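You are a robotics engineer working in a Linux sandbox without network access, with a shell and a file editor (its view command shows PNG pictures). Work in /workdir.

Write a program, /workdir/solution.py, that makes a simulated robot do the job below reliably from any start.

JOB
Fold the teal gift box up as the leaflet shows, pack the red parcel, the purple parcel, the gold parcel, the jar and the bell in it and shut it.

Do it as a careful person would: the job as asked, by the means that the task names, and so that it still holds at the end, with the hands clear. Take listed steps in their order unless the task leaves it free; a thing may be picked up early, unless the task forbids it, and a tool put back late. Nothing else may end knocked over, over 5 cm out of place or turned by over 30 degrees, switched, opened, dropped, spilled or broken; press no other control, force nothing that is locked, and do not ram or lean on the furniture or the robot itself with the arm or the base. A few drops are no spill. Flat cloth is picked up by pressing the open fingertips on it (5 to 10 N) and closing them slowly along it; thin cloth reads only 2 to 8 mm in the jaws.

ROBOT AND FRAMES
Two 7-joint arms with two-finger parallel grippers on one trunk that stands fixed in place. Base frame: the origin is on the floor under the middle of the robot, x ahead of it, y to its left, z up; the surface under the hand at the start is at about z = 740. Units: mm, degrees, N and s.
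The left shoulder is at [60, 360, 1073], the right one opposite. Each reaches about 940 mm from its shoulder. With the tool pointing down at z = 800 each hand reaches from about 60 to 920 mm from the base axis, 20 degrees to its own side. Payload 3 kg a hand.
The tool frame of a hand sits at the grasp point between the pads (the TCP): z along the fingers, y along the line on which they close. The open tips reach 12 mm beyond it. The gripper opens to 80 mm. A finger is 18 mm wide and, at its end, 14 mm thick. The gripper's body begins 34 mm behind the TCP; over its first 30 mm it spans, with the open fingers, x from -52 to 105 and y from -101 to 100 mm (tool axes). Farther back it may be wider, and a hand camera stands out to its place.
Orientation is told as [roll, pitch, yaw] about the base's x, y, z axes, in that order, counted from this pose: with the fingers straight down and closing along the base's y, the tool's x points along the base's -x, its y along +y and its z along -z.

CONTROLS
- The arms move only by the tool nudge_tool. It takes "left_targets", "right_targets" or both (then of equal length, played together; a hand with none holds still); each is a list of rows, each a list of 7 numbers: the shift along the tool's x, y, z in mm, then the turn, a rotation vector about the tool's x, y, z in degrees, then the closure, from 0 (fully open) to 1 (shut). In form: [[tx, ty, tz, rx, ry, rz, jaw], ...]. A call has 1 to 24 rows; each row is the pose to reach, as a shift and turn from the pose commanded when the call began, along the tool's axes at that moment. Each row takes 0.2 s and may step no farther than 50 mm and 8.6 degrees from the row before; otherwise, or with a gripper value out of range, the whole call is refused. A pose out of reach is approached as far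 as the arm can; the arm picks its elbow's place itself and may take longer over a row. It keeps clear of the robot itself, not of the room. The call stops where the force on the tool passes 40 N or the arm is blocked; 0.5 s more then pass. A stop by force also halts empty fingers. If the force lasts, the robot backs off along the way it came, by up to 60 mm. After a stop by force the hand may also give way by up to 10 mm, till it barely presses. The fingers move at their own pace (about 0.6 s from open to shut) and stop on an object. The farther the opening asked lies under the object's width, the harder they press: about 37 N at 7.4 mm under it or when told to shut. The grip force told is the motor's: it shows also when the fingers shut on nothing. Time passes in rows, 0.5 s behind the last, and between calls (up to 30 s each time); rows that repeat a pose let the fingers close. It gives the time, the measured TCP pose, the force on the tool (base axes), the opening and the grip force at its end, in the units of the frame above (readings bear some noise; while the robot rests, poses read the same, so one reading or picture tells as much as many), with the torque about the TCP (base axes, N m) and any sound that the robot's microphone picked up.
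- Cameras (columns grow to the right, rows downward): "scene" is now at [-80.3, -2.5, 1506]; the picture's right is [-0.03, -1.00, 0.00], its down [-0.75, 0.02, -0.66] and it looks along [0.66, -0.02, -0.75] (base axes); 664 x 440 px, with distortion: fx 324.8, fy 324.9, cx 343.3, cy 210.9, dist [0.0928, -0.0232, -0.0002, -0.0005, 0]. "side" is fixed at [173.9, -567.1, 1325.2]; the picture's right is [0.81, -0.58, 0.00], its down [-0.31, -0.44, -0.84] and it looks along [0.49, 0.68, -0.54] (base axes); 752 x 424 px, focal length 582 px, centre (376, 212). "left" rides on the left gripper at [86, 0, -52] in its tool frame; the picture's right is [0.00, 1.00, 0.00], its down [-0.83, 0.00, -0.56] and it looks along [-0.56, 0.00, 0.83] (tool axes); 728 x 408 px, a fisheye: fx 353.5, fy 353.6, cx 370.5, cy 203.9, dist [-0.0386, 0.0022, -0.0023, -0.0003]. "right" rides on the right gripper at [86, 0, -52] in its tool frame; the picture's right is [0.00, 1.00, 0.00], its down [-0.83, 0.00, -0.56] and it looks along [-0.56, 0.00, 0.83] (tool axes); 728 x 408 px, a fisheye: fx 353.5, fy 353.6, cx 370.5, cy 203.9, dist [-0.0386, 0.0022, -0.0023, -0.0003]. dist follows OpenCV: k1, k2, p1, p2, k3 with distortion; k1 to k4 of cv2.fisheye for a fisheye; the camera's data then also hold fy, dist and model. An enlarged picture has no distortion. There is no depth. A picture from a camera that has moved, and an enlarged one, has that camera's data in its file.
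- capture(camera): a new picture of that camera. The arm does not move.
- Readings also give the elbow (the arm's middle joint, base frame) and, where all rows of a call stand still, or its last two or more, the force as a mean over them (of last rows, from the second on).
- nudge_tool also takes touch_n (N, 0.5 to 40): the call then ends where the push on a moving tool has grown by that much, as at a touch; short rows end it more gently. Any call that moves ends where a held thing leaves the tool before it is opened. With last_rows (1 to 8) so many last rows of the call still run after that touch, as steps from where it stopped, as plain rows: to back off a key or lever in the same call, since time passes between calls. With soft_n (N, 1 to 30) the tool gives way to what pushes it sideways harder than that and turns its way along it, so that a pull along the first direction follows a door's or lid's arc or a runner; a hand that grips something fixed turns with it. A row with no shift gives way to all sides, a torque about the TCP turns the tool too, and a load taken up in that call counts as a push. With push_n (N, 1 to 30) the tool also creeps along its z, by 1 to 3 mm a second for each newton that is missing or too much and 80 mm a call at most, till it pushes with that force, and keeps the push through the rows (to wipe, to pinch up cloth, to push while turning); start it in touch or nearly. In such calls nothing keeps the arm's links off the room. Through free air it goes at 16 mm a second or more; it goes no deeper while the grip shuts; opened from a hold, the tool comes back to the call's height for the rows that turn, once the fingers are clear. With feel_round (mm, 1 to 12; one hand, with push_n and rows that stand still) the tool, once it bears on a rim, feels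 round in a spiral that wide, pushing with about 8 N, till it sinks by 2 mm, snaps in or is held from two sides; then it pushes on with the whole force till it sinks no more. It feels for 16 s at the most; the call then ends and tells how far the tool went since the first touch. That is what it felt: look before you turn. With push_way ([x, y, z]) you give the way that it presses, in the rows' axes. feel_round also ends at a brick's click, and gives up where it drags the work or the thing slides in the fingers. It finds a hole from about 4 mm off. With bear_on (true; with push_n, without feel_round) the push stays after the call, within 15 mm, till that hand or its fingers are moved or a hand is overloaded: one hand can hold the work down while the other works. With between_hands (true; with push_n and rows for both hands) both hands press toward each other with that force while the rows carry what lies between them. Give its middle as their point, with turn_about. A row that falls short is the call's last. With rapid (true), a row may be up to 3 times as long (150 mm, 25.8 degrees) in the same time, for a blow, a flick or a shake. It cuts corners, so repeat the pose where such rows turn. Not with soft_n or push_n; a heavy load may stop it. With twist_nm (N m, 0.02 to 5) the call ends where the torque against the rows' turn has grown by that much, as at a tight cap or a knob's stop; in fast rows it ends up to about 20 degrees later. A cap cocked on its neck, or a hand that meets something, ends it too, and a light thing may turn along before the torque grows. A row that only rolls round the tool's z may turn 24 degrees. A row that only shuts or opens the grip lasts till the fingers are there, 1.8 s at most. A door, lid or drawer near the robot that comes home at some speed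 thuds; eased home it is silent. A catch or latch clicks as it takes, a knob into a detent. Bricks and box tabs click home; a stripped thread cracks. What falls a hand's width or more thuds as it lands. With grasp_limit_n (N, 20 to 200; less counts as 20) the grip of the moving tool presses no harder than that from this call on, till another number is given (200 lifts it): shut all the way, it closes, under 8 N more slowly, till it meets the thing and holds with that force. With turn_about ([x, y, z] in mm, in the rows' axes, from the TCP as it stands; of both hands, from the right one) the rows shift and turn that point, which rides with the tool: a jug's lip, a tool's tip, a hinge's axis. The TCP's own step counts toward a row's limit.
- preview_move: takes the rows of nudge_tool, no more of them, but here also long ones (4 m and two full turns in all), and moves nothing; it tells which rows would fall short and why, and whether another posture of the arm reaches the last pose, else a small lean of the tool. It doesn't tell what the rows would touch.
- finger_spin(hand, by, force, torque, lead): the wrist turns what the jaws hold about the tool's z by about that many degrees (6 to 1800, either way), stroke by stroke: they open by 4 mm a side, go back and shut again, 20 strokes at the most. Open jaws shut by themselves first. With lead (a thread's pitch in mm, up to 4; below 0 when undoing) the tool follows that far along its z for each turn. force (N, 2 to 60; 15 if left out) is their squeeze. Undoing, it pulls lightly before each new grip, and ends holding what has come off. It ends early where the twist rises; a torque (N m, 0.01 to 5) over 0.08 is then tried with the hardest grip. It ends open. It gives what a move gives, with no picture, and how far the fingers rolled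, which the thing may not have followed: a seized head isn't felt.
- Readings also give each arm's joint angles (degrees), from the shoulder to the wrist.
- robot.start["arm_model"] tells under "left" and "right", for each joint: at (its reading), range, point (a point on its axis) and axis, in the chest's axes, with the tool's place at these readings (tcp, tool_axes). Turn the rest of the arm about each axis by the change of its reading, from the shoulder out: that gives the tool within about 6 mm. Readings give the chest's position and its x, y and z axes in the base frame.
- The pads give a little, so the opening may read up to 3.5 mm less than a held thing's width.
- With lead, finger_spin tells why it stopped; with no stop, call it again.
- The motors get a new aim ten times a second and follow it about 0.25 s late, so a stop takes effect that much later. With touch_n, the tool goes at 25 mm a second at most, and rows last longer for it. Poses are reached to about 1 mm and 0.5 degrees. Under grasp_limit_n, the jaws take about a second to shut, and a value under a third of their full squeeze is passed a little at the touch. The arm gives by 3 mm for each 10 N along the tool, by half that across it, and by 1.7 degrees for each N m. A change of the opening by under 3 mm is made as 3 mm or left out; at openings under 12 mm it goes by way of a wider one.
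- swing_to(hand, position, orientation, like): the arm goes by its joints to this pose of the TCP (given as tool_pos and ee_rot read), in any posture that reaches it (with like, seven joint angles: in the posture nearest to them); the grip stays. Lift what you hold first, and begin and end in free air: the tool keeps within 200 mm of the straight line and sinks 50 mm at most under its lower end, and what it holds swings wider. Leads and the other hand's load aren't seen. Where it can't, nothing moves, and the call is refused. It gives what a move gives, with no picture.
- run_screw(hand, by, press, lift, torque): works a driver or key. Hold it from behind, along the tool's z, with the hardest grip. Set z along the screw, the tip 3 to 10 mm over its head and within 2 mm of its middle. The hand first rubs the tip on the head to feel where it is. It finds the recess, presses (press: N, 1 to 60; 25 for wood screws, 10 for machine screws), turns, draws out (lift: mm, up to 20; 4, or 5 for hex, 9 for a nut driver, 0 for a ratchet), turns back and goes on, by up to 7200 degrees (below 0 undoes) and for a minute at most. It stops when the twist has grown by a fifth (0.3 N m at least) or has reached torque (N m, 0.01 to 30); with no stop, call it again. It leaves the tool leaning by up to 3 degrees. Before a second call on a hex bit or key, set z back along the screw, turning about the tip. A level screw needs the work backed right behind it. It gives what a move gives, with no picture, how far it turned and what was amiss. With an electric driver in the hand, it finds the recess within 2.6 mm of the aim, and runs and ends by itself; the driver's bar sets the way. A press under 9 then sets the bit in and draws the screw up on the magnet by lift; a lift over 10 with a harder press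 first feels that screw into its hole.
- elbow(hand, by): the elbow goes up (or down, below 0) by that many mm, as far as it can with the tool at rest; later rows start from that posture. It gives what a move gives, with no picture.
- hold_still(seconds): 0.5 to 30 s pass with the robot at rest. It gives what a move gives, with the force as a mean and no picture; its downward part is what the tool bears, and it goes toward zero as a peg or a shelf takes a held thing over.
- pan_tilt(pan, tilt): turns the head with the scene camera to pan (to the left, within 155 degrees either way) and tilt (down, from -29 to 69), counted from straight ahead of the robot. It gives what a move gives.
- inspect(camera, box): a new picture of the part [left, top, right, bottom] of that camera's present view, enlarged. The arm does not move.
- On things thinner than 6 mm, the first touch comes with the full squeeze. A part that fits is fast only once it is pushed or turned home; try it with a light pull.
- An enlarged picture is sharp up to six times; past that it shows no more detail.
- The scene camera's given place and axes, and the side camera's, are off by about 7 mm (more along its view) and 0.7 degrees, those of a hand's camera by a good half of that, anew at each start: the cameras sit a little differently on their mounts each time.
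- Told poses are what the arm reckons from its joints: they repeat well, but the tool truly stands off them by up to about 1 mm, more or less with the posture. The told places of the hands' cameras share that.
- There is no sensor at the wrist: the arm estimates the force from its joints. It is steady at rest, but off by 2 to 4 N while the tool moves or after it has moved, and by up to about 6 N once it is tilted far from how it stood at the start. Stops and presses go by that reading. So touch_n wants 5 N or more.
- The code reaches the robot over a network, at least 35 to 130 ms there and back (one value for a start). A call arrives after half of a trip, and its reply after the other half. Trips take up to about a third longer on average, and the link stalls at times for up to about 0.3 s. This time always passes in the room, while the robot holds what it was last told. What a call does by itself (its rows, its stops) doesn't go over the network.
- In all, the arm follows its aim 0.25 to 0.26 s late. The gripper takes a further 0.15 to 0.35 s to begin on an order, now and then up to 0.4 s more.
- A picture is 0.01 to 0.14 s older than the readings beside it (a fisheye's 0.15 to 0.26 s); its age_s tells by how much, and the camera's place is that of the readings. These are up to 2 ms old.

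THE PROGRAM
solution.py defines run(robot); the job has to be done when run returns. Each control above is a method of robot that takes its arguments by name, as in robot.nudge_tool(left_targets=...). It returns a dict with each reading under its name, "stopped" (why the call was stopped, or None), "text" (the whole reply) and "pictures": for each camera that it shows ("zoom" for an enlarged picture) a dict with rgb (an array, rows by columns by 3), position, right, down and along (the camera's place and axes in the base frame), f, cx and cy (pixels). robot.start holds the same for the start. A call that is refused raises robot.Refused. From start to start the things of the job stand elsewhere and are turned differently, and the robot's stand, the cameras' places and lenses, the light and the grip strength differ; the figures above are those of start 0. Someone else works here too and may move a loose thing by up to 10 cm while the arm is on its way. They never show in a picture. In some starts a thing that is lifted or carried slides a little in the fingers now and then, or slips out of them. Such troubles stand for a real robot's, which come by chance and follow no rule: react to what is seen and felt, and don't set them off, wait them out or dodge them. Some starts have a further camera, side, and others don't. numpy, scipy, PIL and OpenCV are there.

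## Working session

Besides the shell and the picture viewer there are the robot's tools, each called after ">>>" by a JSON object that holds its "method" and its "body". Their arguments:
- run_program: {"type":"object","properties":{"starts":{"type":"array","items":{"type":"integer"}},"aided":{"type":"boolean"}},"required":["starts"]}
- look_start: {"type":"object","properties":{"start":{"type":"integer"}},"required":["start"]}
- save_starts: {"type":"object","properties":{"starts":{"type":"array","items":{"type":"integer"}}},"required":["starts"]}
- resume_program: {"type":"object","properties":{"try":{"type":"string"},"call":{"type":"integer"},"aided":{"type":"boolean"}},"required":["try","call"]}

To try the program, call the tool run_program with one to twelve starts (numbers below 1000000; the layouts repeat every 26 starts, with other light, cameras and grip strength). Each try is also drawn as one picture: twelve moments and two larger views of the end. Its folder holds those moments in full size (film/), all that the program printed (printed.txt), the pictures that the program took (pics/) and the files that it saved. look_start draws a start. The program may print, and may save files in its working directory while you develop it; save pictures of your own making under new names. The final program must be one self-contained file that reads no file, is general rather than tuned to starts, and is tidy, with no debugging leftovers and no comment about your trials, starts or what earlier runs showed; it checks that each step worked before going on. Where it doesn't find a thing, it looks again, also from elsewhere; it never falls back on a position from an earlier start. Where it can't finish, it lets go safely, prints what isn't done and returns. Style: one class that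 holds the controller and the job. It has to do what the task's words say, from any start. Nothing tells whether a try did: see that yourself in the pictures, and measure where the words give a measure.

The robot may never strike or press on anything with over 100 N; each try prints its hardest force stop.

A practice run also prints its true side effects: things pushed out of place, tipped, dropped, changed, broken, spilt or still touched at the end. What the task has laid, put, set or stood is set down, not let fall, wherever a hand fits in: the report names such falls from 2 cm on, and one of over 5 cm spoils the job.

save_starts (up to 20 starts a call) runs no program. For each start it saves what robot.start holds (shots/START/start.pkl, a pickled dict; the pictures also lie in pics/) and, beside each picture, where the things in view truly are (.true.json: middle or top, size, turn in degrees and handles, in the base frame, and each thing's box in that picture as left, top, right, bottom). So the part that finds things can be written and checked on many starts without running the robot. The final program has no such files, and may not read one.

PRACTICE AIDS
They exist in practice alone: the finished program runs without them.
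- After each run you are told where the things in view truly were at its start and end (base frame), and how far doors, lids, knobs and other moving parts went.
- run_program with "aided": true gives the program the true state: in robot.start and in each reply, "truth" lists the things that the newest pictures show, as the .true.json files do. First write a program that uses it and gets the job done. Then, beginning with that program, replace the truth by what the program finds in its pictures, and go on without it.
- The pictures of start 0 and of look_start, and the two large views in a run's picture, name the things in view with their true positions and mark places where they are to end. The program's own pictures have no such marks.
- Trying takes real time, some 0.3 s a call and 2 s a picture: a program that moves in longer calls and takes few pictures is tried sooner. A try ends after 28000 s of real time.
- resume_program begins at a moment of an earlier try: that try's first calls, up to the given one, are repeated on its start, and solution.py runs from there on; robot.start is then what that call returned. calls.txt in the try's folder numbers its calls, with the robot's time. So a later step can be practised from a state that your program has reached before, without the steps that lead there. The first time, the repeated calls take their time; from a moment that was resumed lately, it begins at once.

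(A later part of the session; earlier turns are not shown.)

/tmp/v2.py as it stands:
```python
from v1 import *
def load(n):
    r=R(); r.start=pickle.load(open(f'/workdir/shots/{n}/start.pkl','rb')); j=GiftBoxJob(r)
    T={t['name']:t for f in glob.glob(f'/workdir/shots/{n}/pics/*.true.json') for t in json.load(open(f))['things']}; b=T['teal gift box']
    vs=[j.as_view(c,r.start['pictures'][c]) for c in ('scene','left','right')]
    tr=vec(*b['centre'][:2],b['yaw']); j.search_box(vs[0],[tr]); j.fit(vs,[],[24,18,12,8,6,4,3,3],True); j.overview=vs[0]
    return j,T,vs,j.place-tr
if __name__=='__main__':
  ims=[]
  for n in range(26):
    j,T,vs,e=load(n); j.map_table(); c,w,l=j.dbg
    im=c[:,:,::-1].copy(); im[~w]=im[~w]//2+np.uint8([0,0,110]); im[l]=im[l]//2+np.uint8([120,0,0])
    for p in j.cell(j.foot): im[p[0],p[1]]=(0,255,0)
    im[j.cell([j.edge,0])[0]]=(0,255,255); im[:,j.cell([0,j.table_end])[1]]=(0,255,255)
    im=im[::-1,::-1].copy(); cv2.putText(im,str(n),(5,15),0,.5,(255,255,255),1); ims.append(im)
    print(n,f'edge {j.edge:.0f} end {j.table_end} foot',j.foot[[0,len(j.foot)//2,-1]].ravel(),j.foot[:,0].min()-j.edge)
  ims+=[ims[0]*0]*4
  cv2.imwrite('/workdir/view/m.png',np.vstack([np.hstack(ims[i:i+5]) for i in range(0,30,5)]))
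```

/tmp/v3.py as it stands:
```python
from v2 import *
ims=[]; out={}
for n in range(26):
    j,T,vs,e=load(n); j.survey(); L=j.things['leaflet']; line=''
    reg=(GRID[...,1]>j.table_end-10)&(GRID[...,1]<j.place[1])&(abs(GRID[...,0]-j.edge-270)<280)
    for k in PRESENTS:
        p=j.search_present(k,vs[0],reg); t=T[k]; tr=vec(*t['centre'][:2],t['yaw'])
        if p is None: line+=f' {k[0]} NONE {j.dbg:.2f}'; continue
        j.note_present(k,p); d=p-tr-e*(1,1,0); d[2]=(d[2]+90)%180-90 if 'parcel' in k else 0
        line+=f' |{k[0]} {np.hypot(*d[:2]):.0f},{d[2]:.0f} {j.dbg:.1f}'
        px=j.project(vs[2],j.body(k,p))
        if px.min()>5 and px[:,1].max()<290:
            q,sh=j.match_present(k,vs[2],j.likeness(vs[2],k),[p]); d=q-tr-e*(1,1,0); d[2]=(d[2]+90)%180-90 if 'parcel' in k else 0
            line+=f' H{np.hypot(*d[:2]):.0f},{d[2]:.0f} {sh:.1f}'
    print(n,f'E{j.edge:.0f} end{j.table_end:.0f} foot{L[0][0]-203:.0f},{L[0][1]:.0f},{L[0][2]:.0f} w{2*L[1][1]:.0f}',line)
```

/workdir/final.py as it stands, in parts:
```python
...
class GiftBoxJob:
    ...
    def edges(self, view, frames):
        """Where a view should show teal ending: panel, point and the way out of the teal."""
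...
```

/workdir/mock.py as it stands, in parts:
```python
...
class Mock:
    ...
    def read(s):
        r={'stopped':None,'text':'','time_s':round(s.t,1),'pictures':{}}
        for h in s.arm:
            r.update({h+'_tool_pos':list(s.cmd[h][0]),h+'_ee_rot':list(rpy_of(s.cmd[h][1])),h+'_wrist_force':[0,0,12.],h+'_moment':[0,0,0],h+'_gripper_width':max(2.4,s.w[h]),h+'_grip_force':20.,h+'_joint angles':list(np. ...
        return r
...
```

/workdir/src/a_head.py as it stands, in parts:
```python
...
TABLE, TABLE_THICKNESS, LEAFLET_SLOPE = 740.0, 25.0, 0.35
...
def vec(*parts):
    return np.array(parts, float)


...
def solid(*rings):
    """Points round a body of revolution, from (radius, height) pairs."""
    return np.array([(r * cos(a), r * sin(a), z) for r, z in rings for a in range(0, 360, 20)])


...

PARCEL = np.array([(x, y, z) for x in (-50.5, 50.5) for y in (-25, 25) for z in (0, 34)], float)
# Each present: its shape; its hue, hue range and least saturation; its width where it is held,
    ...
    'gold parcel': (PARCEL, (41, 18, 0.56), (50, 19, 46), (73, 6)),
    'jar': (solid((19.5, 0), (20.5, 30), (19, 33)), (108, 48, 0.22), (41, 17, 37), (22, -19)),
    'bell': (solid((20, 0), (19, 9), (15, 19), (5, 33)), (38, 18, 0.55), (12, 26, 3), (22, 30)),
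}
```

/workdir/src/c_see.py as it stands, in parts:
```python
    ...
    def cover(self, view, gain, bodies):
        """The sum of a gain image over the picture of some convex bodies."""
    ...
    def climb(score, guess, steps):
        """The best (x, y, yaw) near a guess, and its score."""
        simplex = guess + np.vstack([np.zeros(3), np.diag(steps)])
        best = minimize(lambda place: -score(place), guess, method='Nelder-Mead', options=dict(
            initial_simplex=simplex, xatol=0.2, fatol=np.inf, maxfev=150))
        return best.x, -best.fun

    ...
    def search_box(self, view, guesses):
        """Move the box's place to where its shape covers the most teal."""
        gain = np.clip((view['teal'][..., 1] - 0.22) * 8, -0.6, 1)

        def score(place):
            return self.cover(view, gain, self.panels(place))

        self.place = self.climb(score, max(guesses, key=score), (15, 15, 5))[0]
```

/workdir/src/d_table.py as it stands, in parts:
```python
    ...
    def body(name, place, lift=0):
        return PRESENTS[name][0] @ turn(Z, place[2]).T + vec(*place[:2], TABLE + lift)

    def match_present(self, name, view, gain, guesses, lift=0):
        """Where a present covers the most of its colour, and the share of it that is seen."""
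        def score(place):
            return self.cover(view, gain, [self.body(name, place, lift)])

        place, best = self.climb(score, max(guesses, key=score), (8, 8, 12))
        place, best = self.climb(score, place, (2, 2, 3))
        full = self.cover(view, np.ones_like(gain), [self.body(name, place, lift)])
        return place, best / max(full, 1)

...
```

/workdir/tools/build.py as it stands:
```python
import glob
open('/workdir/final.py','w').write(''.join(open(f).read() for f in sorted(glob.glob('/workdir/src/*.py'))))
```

View /workdir/view/m.png

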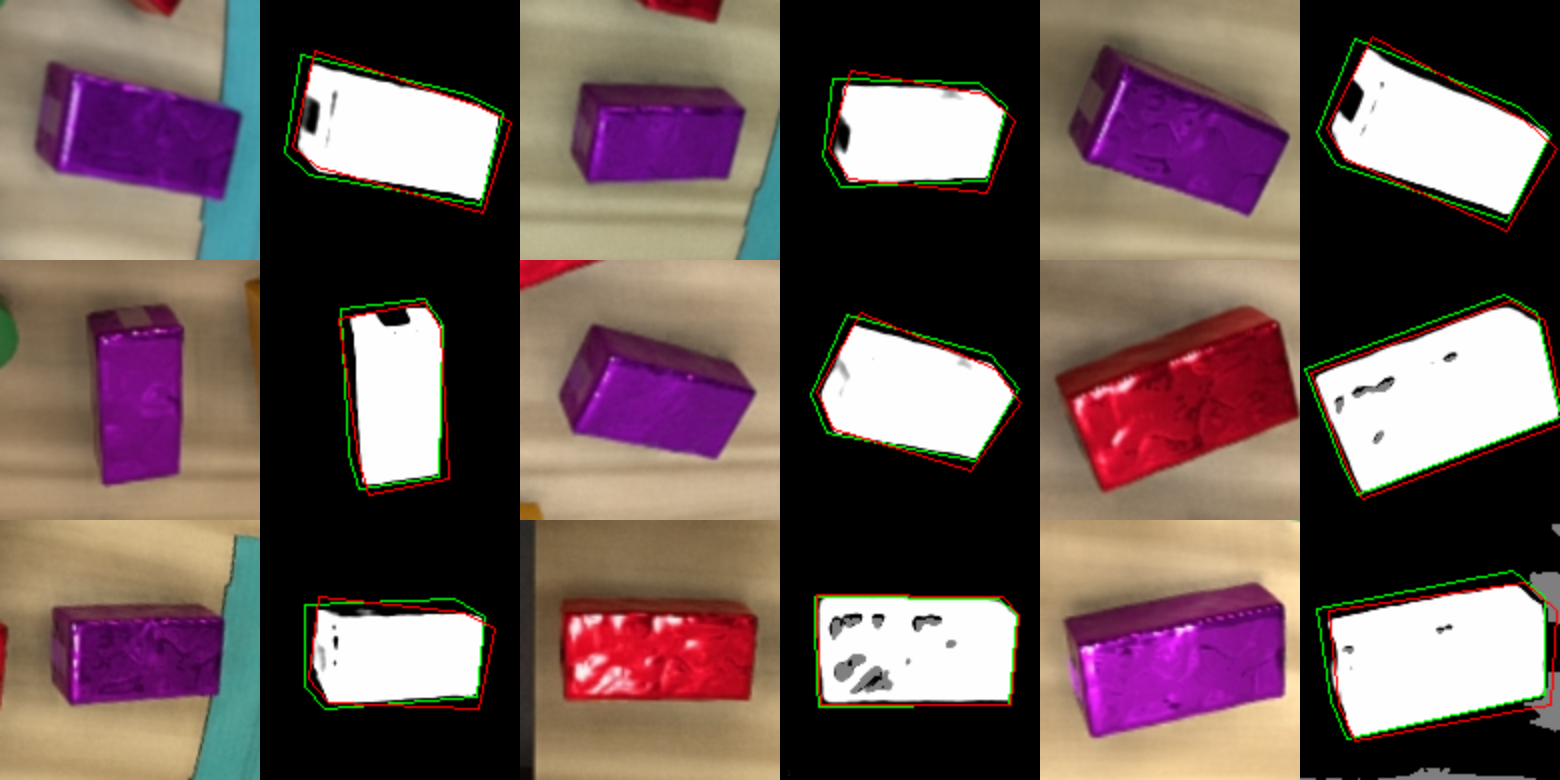

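```bash
cd /workdir && python - <<'E'
s=open('src/a_head.py').read()
s=s.replace("PARCEL = np.array([(x, y, z) for x in (-50.5, 50.5) for y in (-25, 25) for z in (0, 34)], float)","PARCEL = np.array([(x, y, z) for x in (-49, 49) for y in (-23.5, 23.5) for z in (5, 33)], float)")
s=s.replace("solid((19.5, 0), (20.5, 30), (19, 33))","solid((18, 2), (19.5, 30), (18, 33))").replace("solid((20, 0), (19, 9), (15, 19), (5, 33))","solid((19, 2), (18, 9), (14, 19), (4, 33))")
open('src/a_head.py','w').write(s)
s=open('src/d_table.py').read()
s=s.replace('''        def score(place):
            return self.cover(view, gain, [self.body(name, place, lift)])
''','''        distance = np.linalg.norm(vec(*guesses[0][:2], TABLE) - view['position'])
        soft = cv2.GaussianBlur(gain, (0, 0), 2 * view['f'] / distance)

        def score(place):
            return self.cover(view, soft, [self.body(name, place, lift)])
''').replace('''        place, best = self.climb(score, max(guesses, key=score), (8, 8, 12))
        place, best = self.climb(score, place, (2, 2, 3))
        full = self.cover(view, np.ones_like(gain), [self.body(name, place, lift)])
        return place, best / max(full, 1)''','''        place = self.climb(score, self.climb(score, max(guesses, key=score), (8, 8, 12)), (2, 2, 3))
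        seen, full = (self.cover(view, image, [self.body(name, place, lift)])
                      for image in (gain > 0, np.ones_like(gain)))
        return place, seen / max(full, 1)''')
open('src/d_table.py','w').write(s)
s=open('src/c_see.py').read()
s=s.replace('''"""The best (x, y, yaw) near a guess, and its score."""''','''"""The (x, y, yaw) near a guess that scores best."""''').replace("        return best.x, -best.fun","        return best.x").replace("(15, 15, 5))[0]","(15, 15, 5))")
open('src/c_see.py','w').write(s)
E
python tools/build.py && cd /tmp && python v3.py | cut -d'|' -f2-
```

```text
r 0,-1 0.9 |p 1,-0 0.9 H3,-1 0.9 |g 3,1 1.0 H2,-1 0.9 |j 8,0 0.9 |b 6,0 0.7 H0,0 0.8
r 9,0 0.9 H2,0 0.9 |p 9,3 0.8 H3,-1 0.9 |g 9,-2 0.9 |j 9,0 0.8 H1,0 1.0 |b 8,0 0.7 H1,0 0.9
r 3,-2 1.0 |p 6,-5 0.8 |g 4,-0 1.0 H2,0 1.0 |j 5,0 0.8 |b 4,0 0.9
r 2,1 0.9 |p 1,1 0.9 H3,-1 0.9 |g 2,-2 0.9 |j 5,0 0.9 |b 2,0 0.9 H2,0 1.0
r 5,-0 1.0 H1,-0 1.0 |p 3,-2 0.8 H3,2 0.9 |g 3,3 1.0 H2,0 1.0 |j 8,0 1.0 H0,0 1.0 |b 2,0 0.7 H1,0 0.9
r 2,4 0.9 H2,1 1.0 |p 2,3 0.9 H1,-1 1.0 |g 1,-3 0.8 |j 4,0 1.0 |b 1,0 0.6 H1,0 0.9
r 7,-1 1.0 H3,-0 0.9 |p 4,-2 0.9 H3,-2 0.9 |g 4,-0 1.0 |j 7,0 0.9 |b 6,0 0.7 H2,0 0.9
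r 5,-1 1.0 |p 6,-2 0.9 H3,-0 1.0 |g 3,0 1.0 |j 4,0 0.9 H6,0 0.9 |b 2,0 0.9 H3,0 1.0
r 2,-1 0.9 H2,-1 0.9 |p 3,1 0.9 H3,-1 0.9 |g 1,-0 0.9 H1,-0 1.0 |j 6,0 0.9 H4,0 0.8 |b 2,0 0.7
r 6,-2 0.9 H2,-0 1.0 |p 13,1 0.8 H1,1 0.9 |g 9,1 1.0 |j 12,0 0.7 H2,0 0.9 |b 9,0 0.9 H2,0 1.0
r 7,1 1.0 H5,0 1.0 |p 5,-3 0.9 H4,1 0.9 |g 4,0 1.0 H2,0 1.0 |j 4,0 1.0 |b 6,0 0.9
r 2,-1 0.9 |p 1,-2 0.8 H2,1 0.9 |g 3,3 0.8 |j 4,0 1.0 H1,0 0.9 |b 1,0 0.6 H2,0 0.9
r 3,3 0.8 |p 1,0 0.9 H3,-0 0.9 |g 5,9 0.8 H3,0 0.9 |j 2,0 0.9 H3,0 0.9 |b 2,0 0.4 H2,0 0.8
r 2,-1 0.9 |p 1,2 0.9 H2,-0 0.9 |g 4,0 0.9 |j 1,0 0.9 H3,0 0.9 |b 4,0 0.8 H2,0 0.9
r 6,4 0.9 H3,-1 0.9 |p 3,0 0.9 H3,-1 0.9 |g 3,-1 0.9 H3,0 0.9 |j 2,0 1.0 H2,0 1.0 |b 4,0 0.6 H2,0 0.8
r 6,-5 0.9 H2,-0 1.0 |p 4,-1 0.9 H2,-1 0.9 |g 5,3 0.9 |j 0,0 1.0 H1,0 0.9 |b 6,0 0.6 H1,0 0.9
r 1,1 0.9 |p 1,2 0.9 H2,-1 0.9 |g 2,1 0.9 H1,-0 1.0 |j 1,0 1.0 |b 1,0 0.7 H2,0 0.9
r 1,2 0.9 H2,0 0.9 |p 3,3 0.9 H2,0 0.9 |g 3,-0 1.0 H2,0 0.6 |j 8,0 1.0 H5,0 0.9 |b 2,0 0.7
r 3,-1 1.0 H3,-1 1.0 |p 4,4 0.8 H2,1 0.9 |g 4,2 0.9 H3,-0 1.0 |j 1,0 1.0 H2,0 0.9 |b 5,0 0.6 H3,0 0.9
r 5,0 1.0 H1,-1 0.9 |p 1,-2 0.9 H2,-1 0.9 |g 3,-0 0.9 H2,-1 1.0 |j 4,0 0.9 H2,0 0.8 |b 4,0 0.7 H1,0 0.9
r 3,2 0.9 H1,0 1.0 |p 8,0 0.9 H3,-0 1.0 |g 4,1 1.0 |j 6,0 0.9 H5,0 1.0 |b 6,0 0.8 H3,0 0.9
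r 4,3 0.8 H2,1 0.9 |p 9,-5 0.7 H3,1 0.9 |g 12,-2 0.9 |j 5,0 1.0 H3,0 1.0 |b 8,0 0.4 H1,0 0.8
r 3,-1 0.9 |p 5,-4 0.9 H2,-2 0.9 |g 2,-2 0.9 |j 5,0 1.0 |b 5,0 0.6 H2,0 0.9
r 5,-1 1.0 H2,1 0.9 |p 3,-1 0.9 H3,1 0.9 |g 2,-1 0.8 H2,1 0.9 |j 4,0 0.9 H3,0 0.9 |b 5,0 0.8
r 1,-3 0.8 |p 3,-5 0.8 H2,1 0.9 |g 2,-5 0.8 |j 2,0 0.9 H3,0 0.9 |b 5,0 0.7 H2,0 1.0
r 3,-1 0.9 |p 1,3 0.9 |g 2,1 1.0 H1,-0 0.6 |j 1,0 1.0 |b 1,0 0.7 H1,0 0.9
```

```bash
cd /workdir
f(){ sed 's/ j\[[^]]*\]//g' | cut -c1-200; }; sed -n 1,34p runs/044_start0/log.txt | f; echo; cat runs/044_start16/log.txt | f; echo; cat runs/048_start0/log.txt | f; cat runs/050_start0/log.txt | f
```

```text
   touch [-171.4    0.9] -2.7 F[-4.3 15.1] w50.7 g0.1 t4.4  box[568.0, 123.0, 741.0] y4.0 t0
   sq [-163.5    0.9] -2.9 F[-5.3 22.1] w43.1 g9.8 t7.5  box[571.0, 124.0, 741.0] y4.0 t0
   sq [-163.2    0.9] -2.9 F[-5.7 23.1] w42.8 g18.7 t13.1  box[571.0, 124.0, 741.0] y4.0 t0
   top [-152.5   29. ] 29.9 F[-1.6 22.1] w40.0 g8.1 t16.7 LS=38.1 box[573.0, 123.0, 741.0] y4.0 t0
   back [-174.   11.] -0.3 F[1.5 0.5] w53.8 g0.1 t21.2 LS=16.5 box[576.0, 123.0, 742.0] y5.0 t0
   under [-153.4    3.3] -10.1 F[ 0.9 -0.5] w27.7 g0.0 t23.4 LS=13.4 box[579.0, 125.0, 741.0] y5.0 t0
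   shut [-148.2    9.6] -11.2 F[ 2.3 11.9] w16.0 g36.9 t24.8 LS=22.6 box[581.0, 124.0, 741.0] y5.0 t0
   0 [-144.5   34.8] -0.5 F[2.1 4.6] w5.0 g36.5 t26.6 LS=68.0 box[563.0, 120.0, 741.0] y4.0 t0
   turn 26 [-130.2   40. ] 26.2 F[0.6 1. ] w2.2 g37.2 t28.6 LS=112.5 box[546.0, 119.0, 744.0] y4.0 t1
  est [564.  122.7 740. ]
   open [-163.    14.2] 0.1 F[ 0.1 -0.2] w63.3 g0.1 t31.9 LS=60.0 box[557.0, 121.0, 742.0] y4.0 t0
   deep [-122.6   27.5] -0.0 F[ 0.5 -0.1] w2.5 g37.5 t33.7 LS=87.7 box[565.0, 121.0, 747.0] y4.0 t2
#16 carried: l [-121.8    0.1   41. ] F[-0.3  0.8  0.9] w2.5 ||  box[478.0, 190.0, 748.0] y-90.0 t3
#17 let go: l [-121.9    0.   111. ] F[ 0.4 -0.2  0.2] w39.5 || LS=60.0 box[478.0, 185.0, 742.0] y-90.0 t0
   touch [170.7   1.2] -2.4 F[ 1.1 10.4] w51.0 g0.0 t49.0 RS=0.9 box[478.0, 185.0, 741.0] y-90.0 t0
   sq [163.    1.3] -2.6 F[ 6.2 22.9] w43.4 g10.5 t52.8 RS=0.1 box[479.0, 187.0, 741.0] y-90.0 t0
   sq [162.8   1.3] -2.6 F[ 6.2 23. ] w42.8 g20.3 t58.4  box[479.0, 187.0, 741.0] y-90.0 t0
   top [152.1  28.2] 29.7 F[ 7.4 22.1] w39.8 g9.9 t61.8 RS=37.6 box[480.0, 189.0, 741.0] y-90.0 t0
   back [174.  12.] 0.2 F[-1.3  0.1] w54.6 g0.0 t66.3 RS=16.1 box[480.0, 192.0, 742.0] y-90.0 t0
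   under [153.6   3.5] -9.9 F[-0.5 -1.8] w28.6 g0.0 t68.5 RS=13.6 box[480.0, 195.0, 742.0] y-90.0 t0
   shut [147.9  10.1] -11.1 F[-4.5 10. ] w15.7 g37.2 t69.9 RS=22.9 box[480.0, 198.0, 741.0] y-90.0 t0
   0 [144.6  35.4] -0.4 F[ 0.3 -0.1] w4.8 g36.6 t71.7 RS=69.2 box[481.0, 178.0, 741.0] y-90.0 t0
   turn 24 [130.5  40. ] 23.8 F[ 1.7 -1.7] w2.2 g36.8 t73.7 RS=110.4 box[480.0, 163.0, 744.0] y-90.0 t1
  est [478. 181. 740.]
   open [163.7  14. ] 0.2 F[-1.5 -2.2] w64.1 g0.2 t77.2 RS=59.0 LS=59.3 box[481.0, 173.0, 742.0] y-91.0 t0
   deep [122.9  28. ] 0.1 F[-1.3 -2.8] w2.5 g36.9 t79.0 RS=87.0 box[478.0, 181.0, 748.0] y-90.0 t3
#33 let go: r [121.8   0.2 109.6] F[ 0.6  1.3 -2.5] w39.5 || RS=59.0 box[478.0, 186.0, 742.0] y-90.0 t0
#34 hold: l [-48.7  15.7  16.6] F[ 2.5 -3.6 19.8] w49.6 ||  box[478.0, 186.0, 741.0] y-90.0 t0
#35 136: r [108.2 -20.2  38.6] F[ 9.8 -0.7  3.6] w0.0 || RS=137.9 RFE=-5.5 RBE=-5.5 box[478.0, 186.0, 741.0] y-90.0 t0
#36 top: r [101.6 -19.4  31.9] F[16.  -3.5 16.2] w0.0 || RS=148.7 RFE=-31.9 RBE=-31.9 box[479.0, 187.0, 741.0] y-90.0 t0
#37 held: r [ 99.8 -19.5  28.3] F[8.3 0.7 8.1] w0.0 || RS=157.9 RFE=-69.1 RBE=-69.0 box[479.0, 187.0, 741.0] y-90.0 t0
#38 rel: r [145.2 -20.6 119.2] F[-0.2  0.1  0.2] w0.0 || RS=86.7 RFE=-33.8 RBE=-33.9 box[479.0, 187.0, 741.0] y-90.0 t0
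  stopped: stopped in row 7 (left hand): the force on the tool passed its limit at 40 N (the readings are from after the stop)
#39 ABORT: l [-49.8  16.1  17.2] F[-0.8  0.6  3.4] w49.6 | r [ 180.6 -120.4   47.5] F[ 1.8 -0.5  1.2] w55.7 || RFE=-26.1 RS=78.0 box[480.0, 188.0, 742.0] y-90.0 t0

   touch [-171.     0.8] -2.7 F[-3.7 13.5] w50.2 g0.0 t4.8  box[494.0, 215.0, 741.0] y-5.0 t0
   sq [-164.2    0.6] -3.0 F[-4.8 23.2] w44.1 g6.6 t8.5  box[496.0, 215.0, 741.0] y-5.0 t0
   sq [-163.9    0.5] -3.1 F[-4.  22.7] w43.6 g12.9 t14.2  box[496.0, 215.0, 741.0] y-5.0 t0
   top [-154.2   28.6] 29.7 F[-7.7 26.4] w40.9 g7.2 t17.7 LS=38.2 box[497.0, 215.0, 741.0] y-5.0 t0
   back [-174.6   11.7] -0.2 F[ 0.3 -1. ] w53.9 g0.0 t22.3 LS=16.9 box[502.0, 215.0, 742.0] y-4.0 t0
   under [-153.7    2.6] -9.9 F[-0.5  0. ] w27.9 g0.1 t24.6 LS=13.6 box[505.0, 216.0, 742.0] y-4.0 t0
   shut [-151.1    6.1] -10.9 F[ 3.4 10.6] w19.1 g22.5 t26.0 LS=18.0 box[506.0, 215.0, 741.0] y-4.0 t0
   0 [-147.4   32.7] -0.3 F[-0.6 -0.8] w6.5 g21.7 t28.6 LS=59.7 box[491.0, 214.0, 742.0] y-5.0 t0
   turn 40 [-131.8   41.9] 39.7 F[-2.2  3.3] w6.8 g22.1 t31.4 LS=91.9 box[486.0, 213.0, 741.0] y-5.0 t0
  est [490.  215.3 740. ]
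   open [-163.1   13.7] -0.0 F[-0.4 -0.2] w63.8 g0.0 t36.0 LS=48.3 box[493.0, 213.0, 741.0] y-5.0 t0
   deep [-123.1   27.8] -0.1 F[-0.1 -1.8] w2.9 g22.1 t37.8 LS=87.4 box[490.0, 214.0, 747.0] y-5.0 t2

#1 136: r [108.2 -19.4  38.1] F[ 9.6 -0.6  3.2] w0.0 || RS=138.0 RFE=-5.6 LS=59.2 RBE=-5.6 box[479.0, 186.0, 741.0] y-90.0 t0
#2 top: r [101.6 -18.8  31. ] F[17.1 -3.9 18.3] w0.0 || RS=149.3 RFE=-33.7 RBE=-33.7 box[479.0, 187.0, 741.0] y-90.0 t0
#3 held: r [ 99.3 -18.9  26.9] F[10.5 -0.4  9.6] w0.0 || RS=159.2 RFE=-73.7 RBE=-73.6 box[479.0, 188.0, 741.0] y-90.0 t0
#4 rel: r [145.3 -20.  118.8] F[-0.7 -1.4 -1.1] w0.0 || RS=94.2 RFE=-41.0 RBE=-41.1 box[479.0, 188.0, 741.0] y-90.0 t0
#5 115: r [119.1 -66.9  36.3] F[-2.6 -2.5 -0.9] w56.6 || RFE=116.3 RS=91.9 box[479.0, 187.0, 741.0] y-90.0 t0
#6 top g1.3: r [115.3 -44.2  35.1] F[ 0.2 -1.8 -0.7] w14.8 || RFE=161.9 RS=90.6 box[479.0, 187.0, 741.0] y-90.0 t0
#8 rel: r [117.  -88.8  95.8] F[-0.8 -0.2 -1.4] w56.0 || RFE=88.0 RS=86.4 box[479.0, 187.0, 741.0] y-90.0 t0
#9 115: r [120.1  66.7  35.5] F[-0.3  1.2 -2.1] w56.0 || RBE=116.3 RS=89.8 box[479.0, 187.0, 741.0] y-90.0 t0
#10 top g0.3: r [115.   44.4  35.5] F[-1.1  3.  -2.9] w17.1 || RBE=159.1 RS=88.6 box[479.0, 187.0, 741.0] y-90.0 t0
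#12 rel: r [117.8  89.2  94.7] F[-0.5 -0.3 -1.7] w56.0 || RBE=89.0 RS=84.1 box[479.0, 187.0, 741.0] y-90.0 t0
#15 hold: r [48.1  0.5 16.9] F[ 5.3 -4.6 15.1] w49.8 ||  box[479.0, 187.0, 741.0] y-90.0 t0
#16 136: l [-108.6  -20.7   38.4] F[-9.5 -1.2  7.1] w0.0 || LS=138.5 LFE=-6.2 LBE=-6.2 box[479.0, 188.0, 741.0] y-90.0 t0
#17 top: l [-102.7  -20.7   30.7] F[-17.4  -4.5  21.7] w0.0 || LS=150.6 LFE=-38.6 LBE=-38.6 box[480.0, 187.0, 741.0] y-90.0 t0
#18 held: l [-100.6  -20.5   26.8] F[-10.4  -1.   11.4] w0.0 || LS=159.9 LFE=-76.0 LBE=-75.9 box[480.0, 187.0, 741.0] y-90.0 t0
#19 rel: l [-146.   -21.5  117.4] F[0.2 0.2 0.1] w0.0 || LS=94.6 LFE=-42.6 LBE=-42.6 box[480.0, 187.0, 741.0] y-90.0 t0
#20 115: l [-120.5   66.    34.7] F[0.6 1.1 0.4] w56.0 || LBE=118.8 LS=91.8 LLW=0.9 box[480.0, 187.0, 741.0] y-90.0 t0
#21 top g0.7: l [-116.3   42.9   35.1] F[0.6 2.  0.3] w17.1 || LBE=160.3 LS=87.0 box[480.0, 187.0, 741.0] y-90.0 t0
#23 rel: l [-118.3   87.6   94.3] F[0.7 1.  1.2] w56.3 || LBE=89.3 LS=85.9 box[480.0, 187.0, 741.0] y-90.0 t0
#24 115: l [-119.8  -68.2   34.8] F[-0.3 -0.4  1.7] w56.3 || LFE=113.4 LS=91.3 box[480.0, 187.0, 741.0] y-90.0 t0
#25 top g0.7: l [-115.5  -44.9   34.6] F[-2.3  0.9 -0.4] w16.8 || LFE=158.5 LS=89.7 box[480.0, 187.0, 741.0] y-90.0 t0
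#27 rel: l [-117.9  -89.8   94.5] F[0.8 2.7 0.7] w55.7 || LFE=88.2 LS=88.0 box[480.0, 187.0, 741.0] y-90.0 t0
#31 hold: l [-49.4  82.4  16.6] F[-0.1 -4.4 25. ] w79.8 ||  box[480.0, 187.0, 741.0] y-90.0 t0
#32 96: r [ 32.5 -37.3  99.2] F[ 1.3 -3.5 -0.3] w80.1 || IW=4.6 WT=6.0 FW=90.6 RFE=90.4 box[481.0, 186.0, 741.0] y-90.0 t0
#33 rel: r [  29.2 -145.3  135.8] F[ 0.7  2.4 -1.5] w80.1 || IW=1.4 WT=1.4 FW=43.7 RFE=88.0 box[481.0, 186.0, 741.0] y-90.0 t0
#35 90: r [ 33.1 -99.7  96.6] F[ 2.3 -2.7 -3.4] w37.0 || IW=5.5 WT=7.0 FW=90.6 RFE=90.4 box[481.0, 187.0, 741.0] y-90.0 t0
#36 over (90, 46, 35, 5, 10): r [ 32.2 -75.2  85.9] F[ 3.  -6.9  1.1] w36.7 || IW=12.7 WT=36.1 FW=91.5 RFE=102.9 box[482.0, 187.0, 741.0] y-90.0 t0
#37 over (90, 70, 36, 12, 10): r [ 31.9 -64.6  69.7] F[ 3.3 -4.6  1.3] w37.0 || WT=58.8 IW=11.8 box[482.0, 187.0, 741.0] y-90.0 t0
#38 over (90, 90, 27, 16, 0): r [ 31.7 -62.3  60. ] F[ 3.6 -4.8 11.7] w37.0 || WT=65.5 IW=20.3 box[482.0, 187.0, 741.0] y-90.0 t0
#39 over (90, 112, 28, 12, 0): r [ 31.3 -62.6  54.7] F[ 7.  -8.3 21.5] w37.0 || WT=58.3 IW=44.3 RFE=101.2 RS=85.7 box[482.0, 187.0, 741.0] y-90.0 t0
#40 over (90, 135, 36, 0, 0): r [ 32.5 -58.7  34.9] F[1.5 1.  2.5] w37.5 || IW=40.3 WT=96.1 FW=89.4 RFE=89.6 RS=89.9 LS=89.9 box[482.0, 187.0, 741.0] y-90.0 t0
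#42 w28 g3.9: r [ 32.3 -59.7  32.8] F[0.9 0.3 4.5] w28.6 || IW=47.0 WT=97.7 box[482.0, 187.0, 741.0] y-90.0 t0
#43 w20 g11.7: r [ 32.2 -63.2  30.5] F[0.5 2.  4.3] w21.8 || IW=59.5 box[482.0, 187.0, 741.0] y-90.0 t0
#44 w12 g28.6: r [ 32.2 -64.9  30.7] F[-0.2  5.4  8.4] w19.6 || IW=66.2 FW=88.6 WT=93.6 box[482.0, 187.0, 741.0] y-90.0 t0
#45 shut g34.2: r [ 32.1 -65.4  30.7] F[-0.1  4.6  8.4] w18.5 || IW=72.1 WT=89.4 box[482.0, 187.0, 741.0] y-90.0 t0
#46 open: r [ 32.  -64.4  33.3] F[0.3 2.2 0.3] w29.7 || IW=67.3 FW=87.4 WT=83.1 box[482.0, 187.0, 741.0] y-90.0 t0
#3 23 g2.8: r [ 29.4 -63.2  24.9] F[1.6 3.1 6.8] w23.5 || IW=60.6 FW=88.7 WT=97.3 RFE=89.5 RS=90.0 LFE=89.5 RBE=88.6 LS=90.0 LBE=88.9 box[483.0, 188.0, 741.0] y-90.0 t0
[]
#4 lim20 g18.2: r [ 29.7 -65.7  25.1] F[1.  2.6 5.1] w22.7 || IW=62.8 WT=95.9 box[481.0, 188.0, 741.0] y-90.0 t0
[]
#5 lift g17.7: r [ 29.5 -66.2  27.8] F[ 0.1 -0.5 -0.3] w22.4 || IW=63.7 WT=95.2 box[480.0, 188.0, 743.0] y-90.0 t1
[]
#6 t12 g17.3: r [ 29.6 -68.5  26.6] F[0.3 0.6 3.2] w21.0 || IW=64.5 box[481.0, 188.0, 747.0] y-90.0 t5
[]
#7 t-12 g21.2: r [ 28.2 -63.7  28. ] F[ 1.  -3.   8.9] w24.6 || IW=72.1 FW=90.6 WT=87.5 RFE=92.3 LFE=92.3 box[482.0, 189.0, 741.0] y-90.0 t0
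[]
#8 t12 g16.9: r [ 28.7 -67.7  26.5] F[-0.9 -0.5  4.6] w18.5 || IW=77.3 FW=88.5 WT=86.1 RFE=89.5 LFE=89.5 box[483.0, 188.0, 747.0] y-90.0 t5
[]
#9 t-12 g20.7: r [ 29.  -64.3  28.5] F[ 0.4 -2.   7.2] w22.1 || IW=84.2 FW=90.6 WT=79.7 RFE=92.4 LFE=92.4 box[483.0, 189.0, 741.0] y-90.0 t0
[]
#10 t0 g18.3: r [ 28.7 -65.7  26.9] F[-0.1 -3.2  6. ] w16.8 || IW=89.5 FW=89.4 WT=77.5 RFE=89.6 LFE=89.6 box[483.0, 189.0, 741.0] y-90.0 t0
[]
#11 full g36.4: r [ 30.1 -72.3  21.2] F[-0.2 -0.6 -1.7] w9.0 || IW=108.3 WT=72.0 RS=88.8 LS=88.8 box[480.0, 188.0, 742.0] y-90.0 t0
[]
#12 ease g12.2: r [ 30.  -72.3  21.2] F[-0.  -1.  -1.8] w9.2 ||  box[480.0, 188.0, 742.0] y-90.0 t0
[]
#13 down g13.2: r [ 29.1 -71.6  19.2] F[ 4.1 -4.5 15.3] w9.5 || IW=100.4 WT=80.1 box[481.0, 189.0, 741.0] y-90.0 t0 heard: click, click
['heard: click, click']
#14 palm g13.1: r [ 25.7 -70.2  18.4] F[ 9.1 -3.6 16.1] w9.5 || IW=95.2 WT=85.4 box[482.0, 194.0, 741.0] y-90.0 t0
[]
#15 12 g0.1: r [ 25.6 -70.5  18.5] F[ 0.7 -0.   6.3] w12.3 || IW=93.1 box[482.0, 193.0, 742.0] y-90.0 t0
[]
#16 open g0.1: r [ 30.1 -72.5  20.9] F[-0.2 -0.9 -3.7] w30.5 ||  box[481.0, 191.0, 742.0] y-90.0 t0
[]
```

```bash
cd /workdir && ls && wc -l src/*.py c2.py can.py c4.py c5.py c6.py prim.py lib.py mock.py arm.py && cat src/a_head.py src/b_init.py
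```

```text
__pycache__
arm.py
c2.py
c3.py
c4.py
c5.py
c6.py
can.py
final.py
fold.py
lib.py
m
mock.py
p
pics
prim.py
q
runs
shots
solution.py
src
start0
tools
trace.pkl
view
   92 src/a_head.py
   16 src/b_init.py
  201 src/c_see.py
   90 src/d_table.py
   59 c2.py
  140 can.py
   78 c4.py
   66 c5.py
   65 c6.py
   33 prim.py
  115 lib.py
   37 mock.py
   38 arm.py
 1030 total
"""Fold the teal gift box, pack five presents into it and shut it.

Lengths are in mm and angles in degrees. The box frame has its origin on the table under the
middle of the box's base, u along the front wall, v toward the lid and z up. For the work the
blank is turned so that the lid points away from the robot; u then points to the robot's right.
A waypoint is (TCP position, tool axes, jaw opening) in the base frame.
"""
import cv2
import numpy as np
from scipy.optimize import minimize
from scipy.spatial.transform import Rotation

TABLE, TABLE_THICKNESS, LEAFLET_SLOPE = 740.0, 25.0, 0.35
CELL = 4
GRID = np.dstack(np.mgrid[100:1200:CELL, -600:900:CELL, TABLE:TABLE + 1][..., 0]).astype(float)
U, V, Z = np.eye(3)
DOWN = np.diag([-1.0, 1.0, -1.0])
HAND = {-1: 'left', 1: 'right'}
SHOULDER = {-1: np.array([60.0, 360.0]), 1: np.array([60.0, -360.0])}

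SIDE_U, SIDE_HEIGHT, EAR_V = 121.5, 44.5, 71.0
FRONT_V, BACK_V, LID_V, FLAP_V = -74.0, 74.2, 119.3, 257.5
WING_U, WING_WIDTH = 116.4, 34.5

# Each panel: its parent and its outline on the flat blank, anticlockwise, the crease first.
PANELS = {
    'base': (None, [(-121.5, -74), (121.5, -74), (121.5, 74.2), (-121.5, 74.2)]),
    'front wall': ('base', [(121.5, -74), (-121.5, -74), (-121.5, -119), (121.5, -119)]),
    'wall top': ('front wall', [(118, -119), (-118, -119), (-118, -126), (118, -126)]),
    'inner wall': ('wall top', [(117.5, -126), (-117.5, -126), (-116, -168.5), (116, -168.5)]),
    'back wall': ('base', [(-121, 74.2), (121, 74.2), (121, 119.3), (-121, 119.3)]),
    'lid': ('back wall', [(-116.4, 119.3), (116.4, 119.3), (116.4, 257.5), (-116.4, 257.5)]),
    'flap': ('lid', [(-110.5, 257.5), (110.5, 257.5), (99.5, 294), (-99.5, 294)]),
    'right side': ('base', [(121.5, 71), (121.5, -71), (165.7, -71), (165.7, 71)]),
    'right front ear': ('right side', [(164.5, -71), (124, -71), (124, -128.5), (154, -128.5),
                                       (164.5, -108)]),
    'right back ear': ('right side', [(124, 71), (164.5, 71), (164.5, 105), (154, 124.5),
                                      (124, 124.5)]),
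    'right wing': ('lid', [(116.4, 250.5), (116.4, 126), (126, 130.5), (136, 141), (145, 153),
                           (152.5, 167), (152.5, 236)]),
}
PANELS.update({name.replace('right', 'left'): (parent.replace('right', 'left'),
                                               [(-u, v) for u, v in ring[1::-1] + ring[:1:-1]])
               for name, (parent, ring) in PANELS.items() if 'right' in name})


def vec(*parts):
    return np.array(parts, float)


def sin(angle):
    return np.sin(np.radians(angle))


def cos(angle):
    return np.cos(np.radians(angle))


def unit(vectors):
    return vectors / np.linalg.norm(vectors, axis=-1, keepdims=True)


def turn(axis, angle):
    return Rotation.from_rotvec(np.radians(angle) * np.asarray(axis, float)).as_matrix()


def tool(yaw, lean=0):
    """Tool axes: fingers down, leant about the jaws' line (below 0: camera down), then yawed."""
    return turn(Z, yaw) @ turn(V, lean) @ DOWN


def solid(*rings):
    """Points round a body of revolution, from (radius, height) pairs."""
    return np.array([(r * cos(a), r * sin(a), z) for r, z in rings for a in range(0, 360, 20)])


def raised(waypoint, by):
    return (waypoint[0] + by * Z, *waypoint[1:])


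PARCEL = np.array([(x, y, z) for x in (-49, 49) for y in (-23.5, 23.5) for z in (5, 33)], float)
# Each present: its shape; its hue, hue range and least saturation; its width where it is held,
# the fingertips' height there and the opening that holds it gently; its place in the box.
PRESENTS = {
    'red parcel': (PARCEL, (0, 22, 0.55), (50, 19, 46), (-72, 6)),
    'purple parcel': (PARCEL, (300, 38, 0.45), (50, 19, 46), (-6, 6)),
    'gold parcel': (PARCEL, (41, 18, 0.56), (50, 19, 46), (73, 6)),
    'jar': (solid((18, 2), (19.5, 30), (18, 33)), (108, 48, 0.22), (41, 17, 37), (22, -19)),
    'bell': (solid((19, 2), (18, 9), (14, 19), (4, 33)), (38, 18, 0.55), (12, 26, 3), (22, 30)),
}


class GiftBoxJob:
    """Sees the box and the presents, moves the two arms and does the job."""

    def __init__(self, robot):
        self.robot = robot
        self.state = robot.start
        self.aim = {hand: self.measured(hand) for hand in HAND}
        self.place = vec(0, 0, 0)
        self.angle = dict.fromkeys(PANELS, 0.0)
        self.support = {}
        self.things = {}
        self.mount = {camera: np.zeros(6) for camera in ('scene', 'left', 'right')}
        self.outline = {name: np.array([(u, v, 0) for u, v in ring], float)
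                        for name, (_, ring) in PANELS.items()}
        self.rim = self.sample_rim()
```

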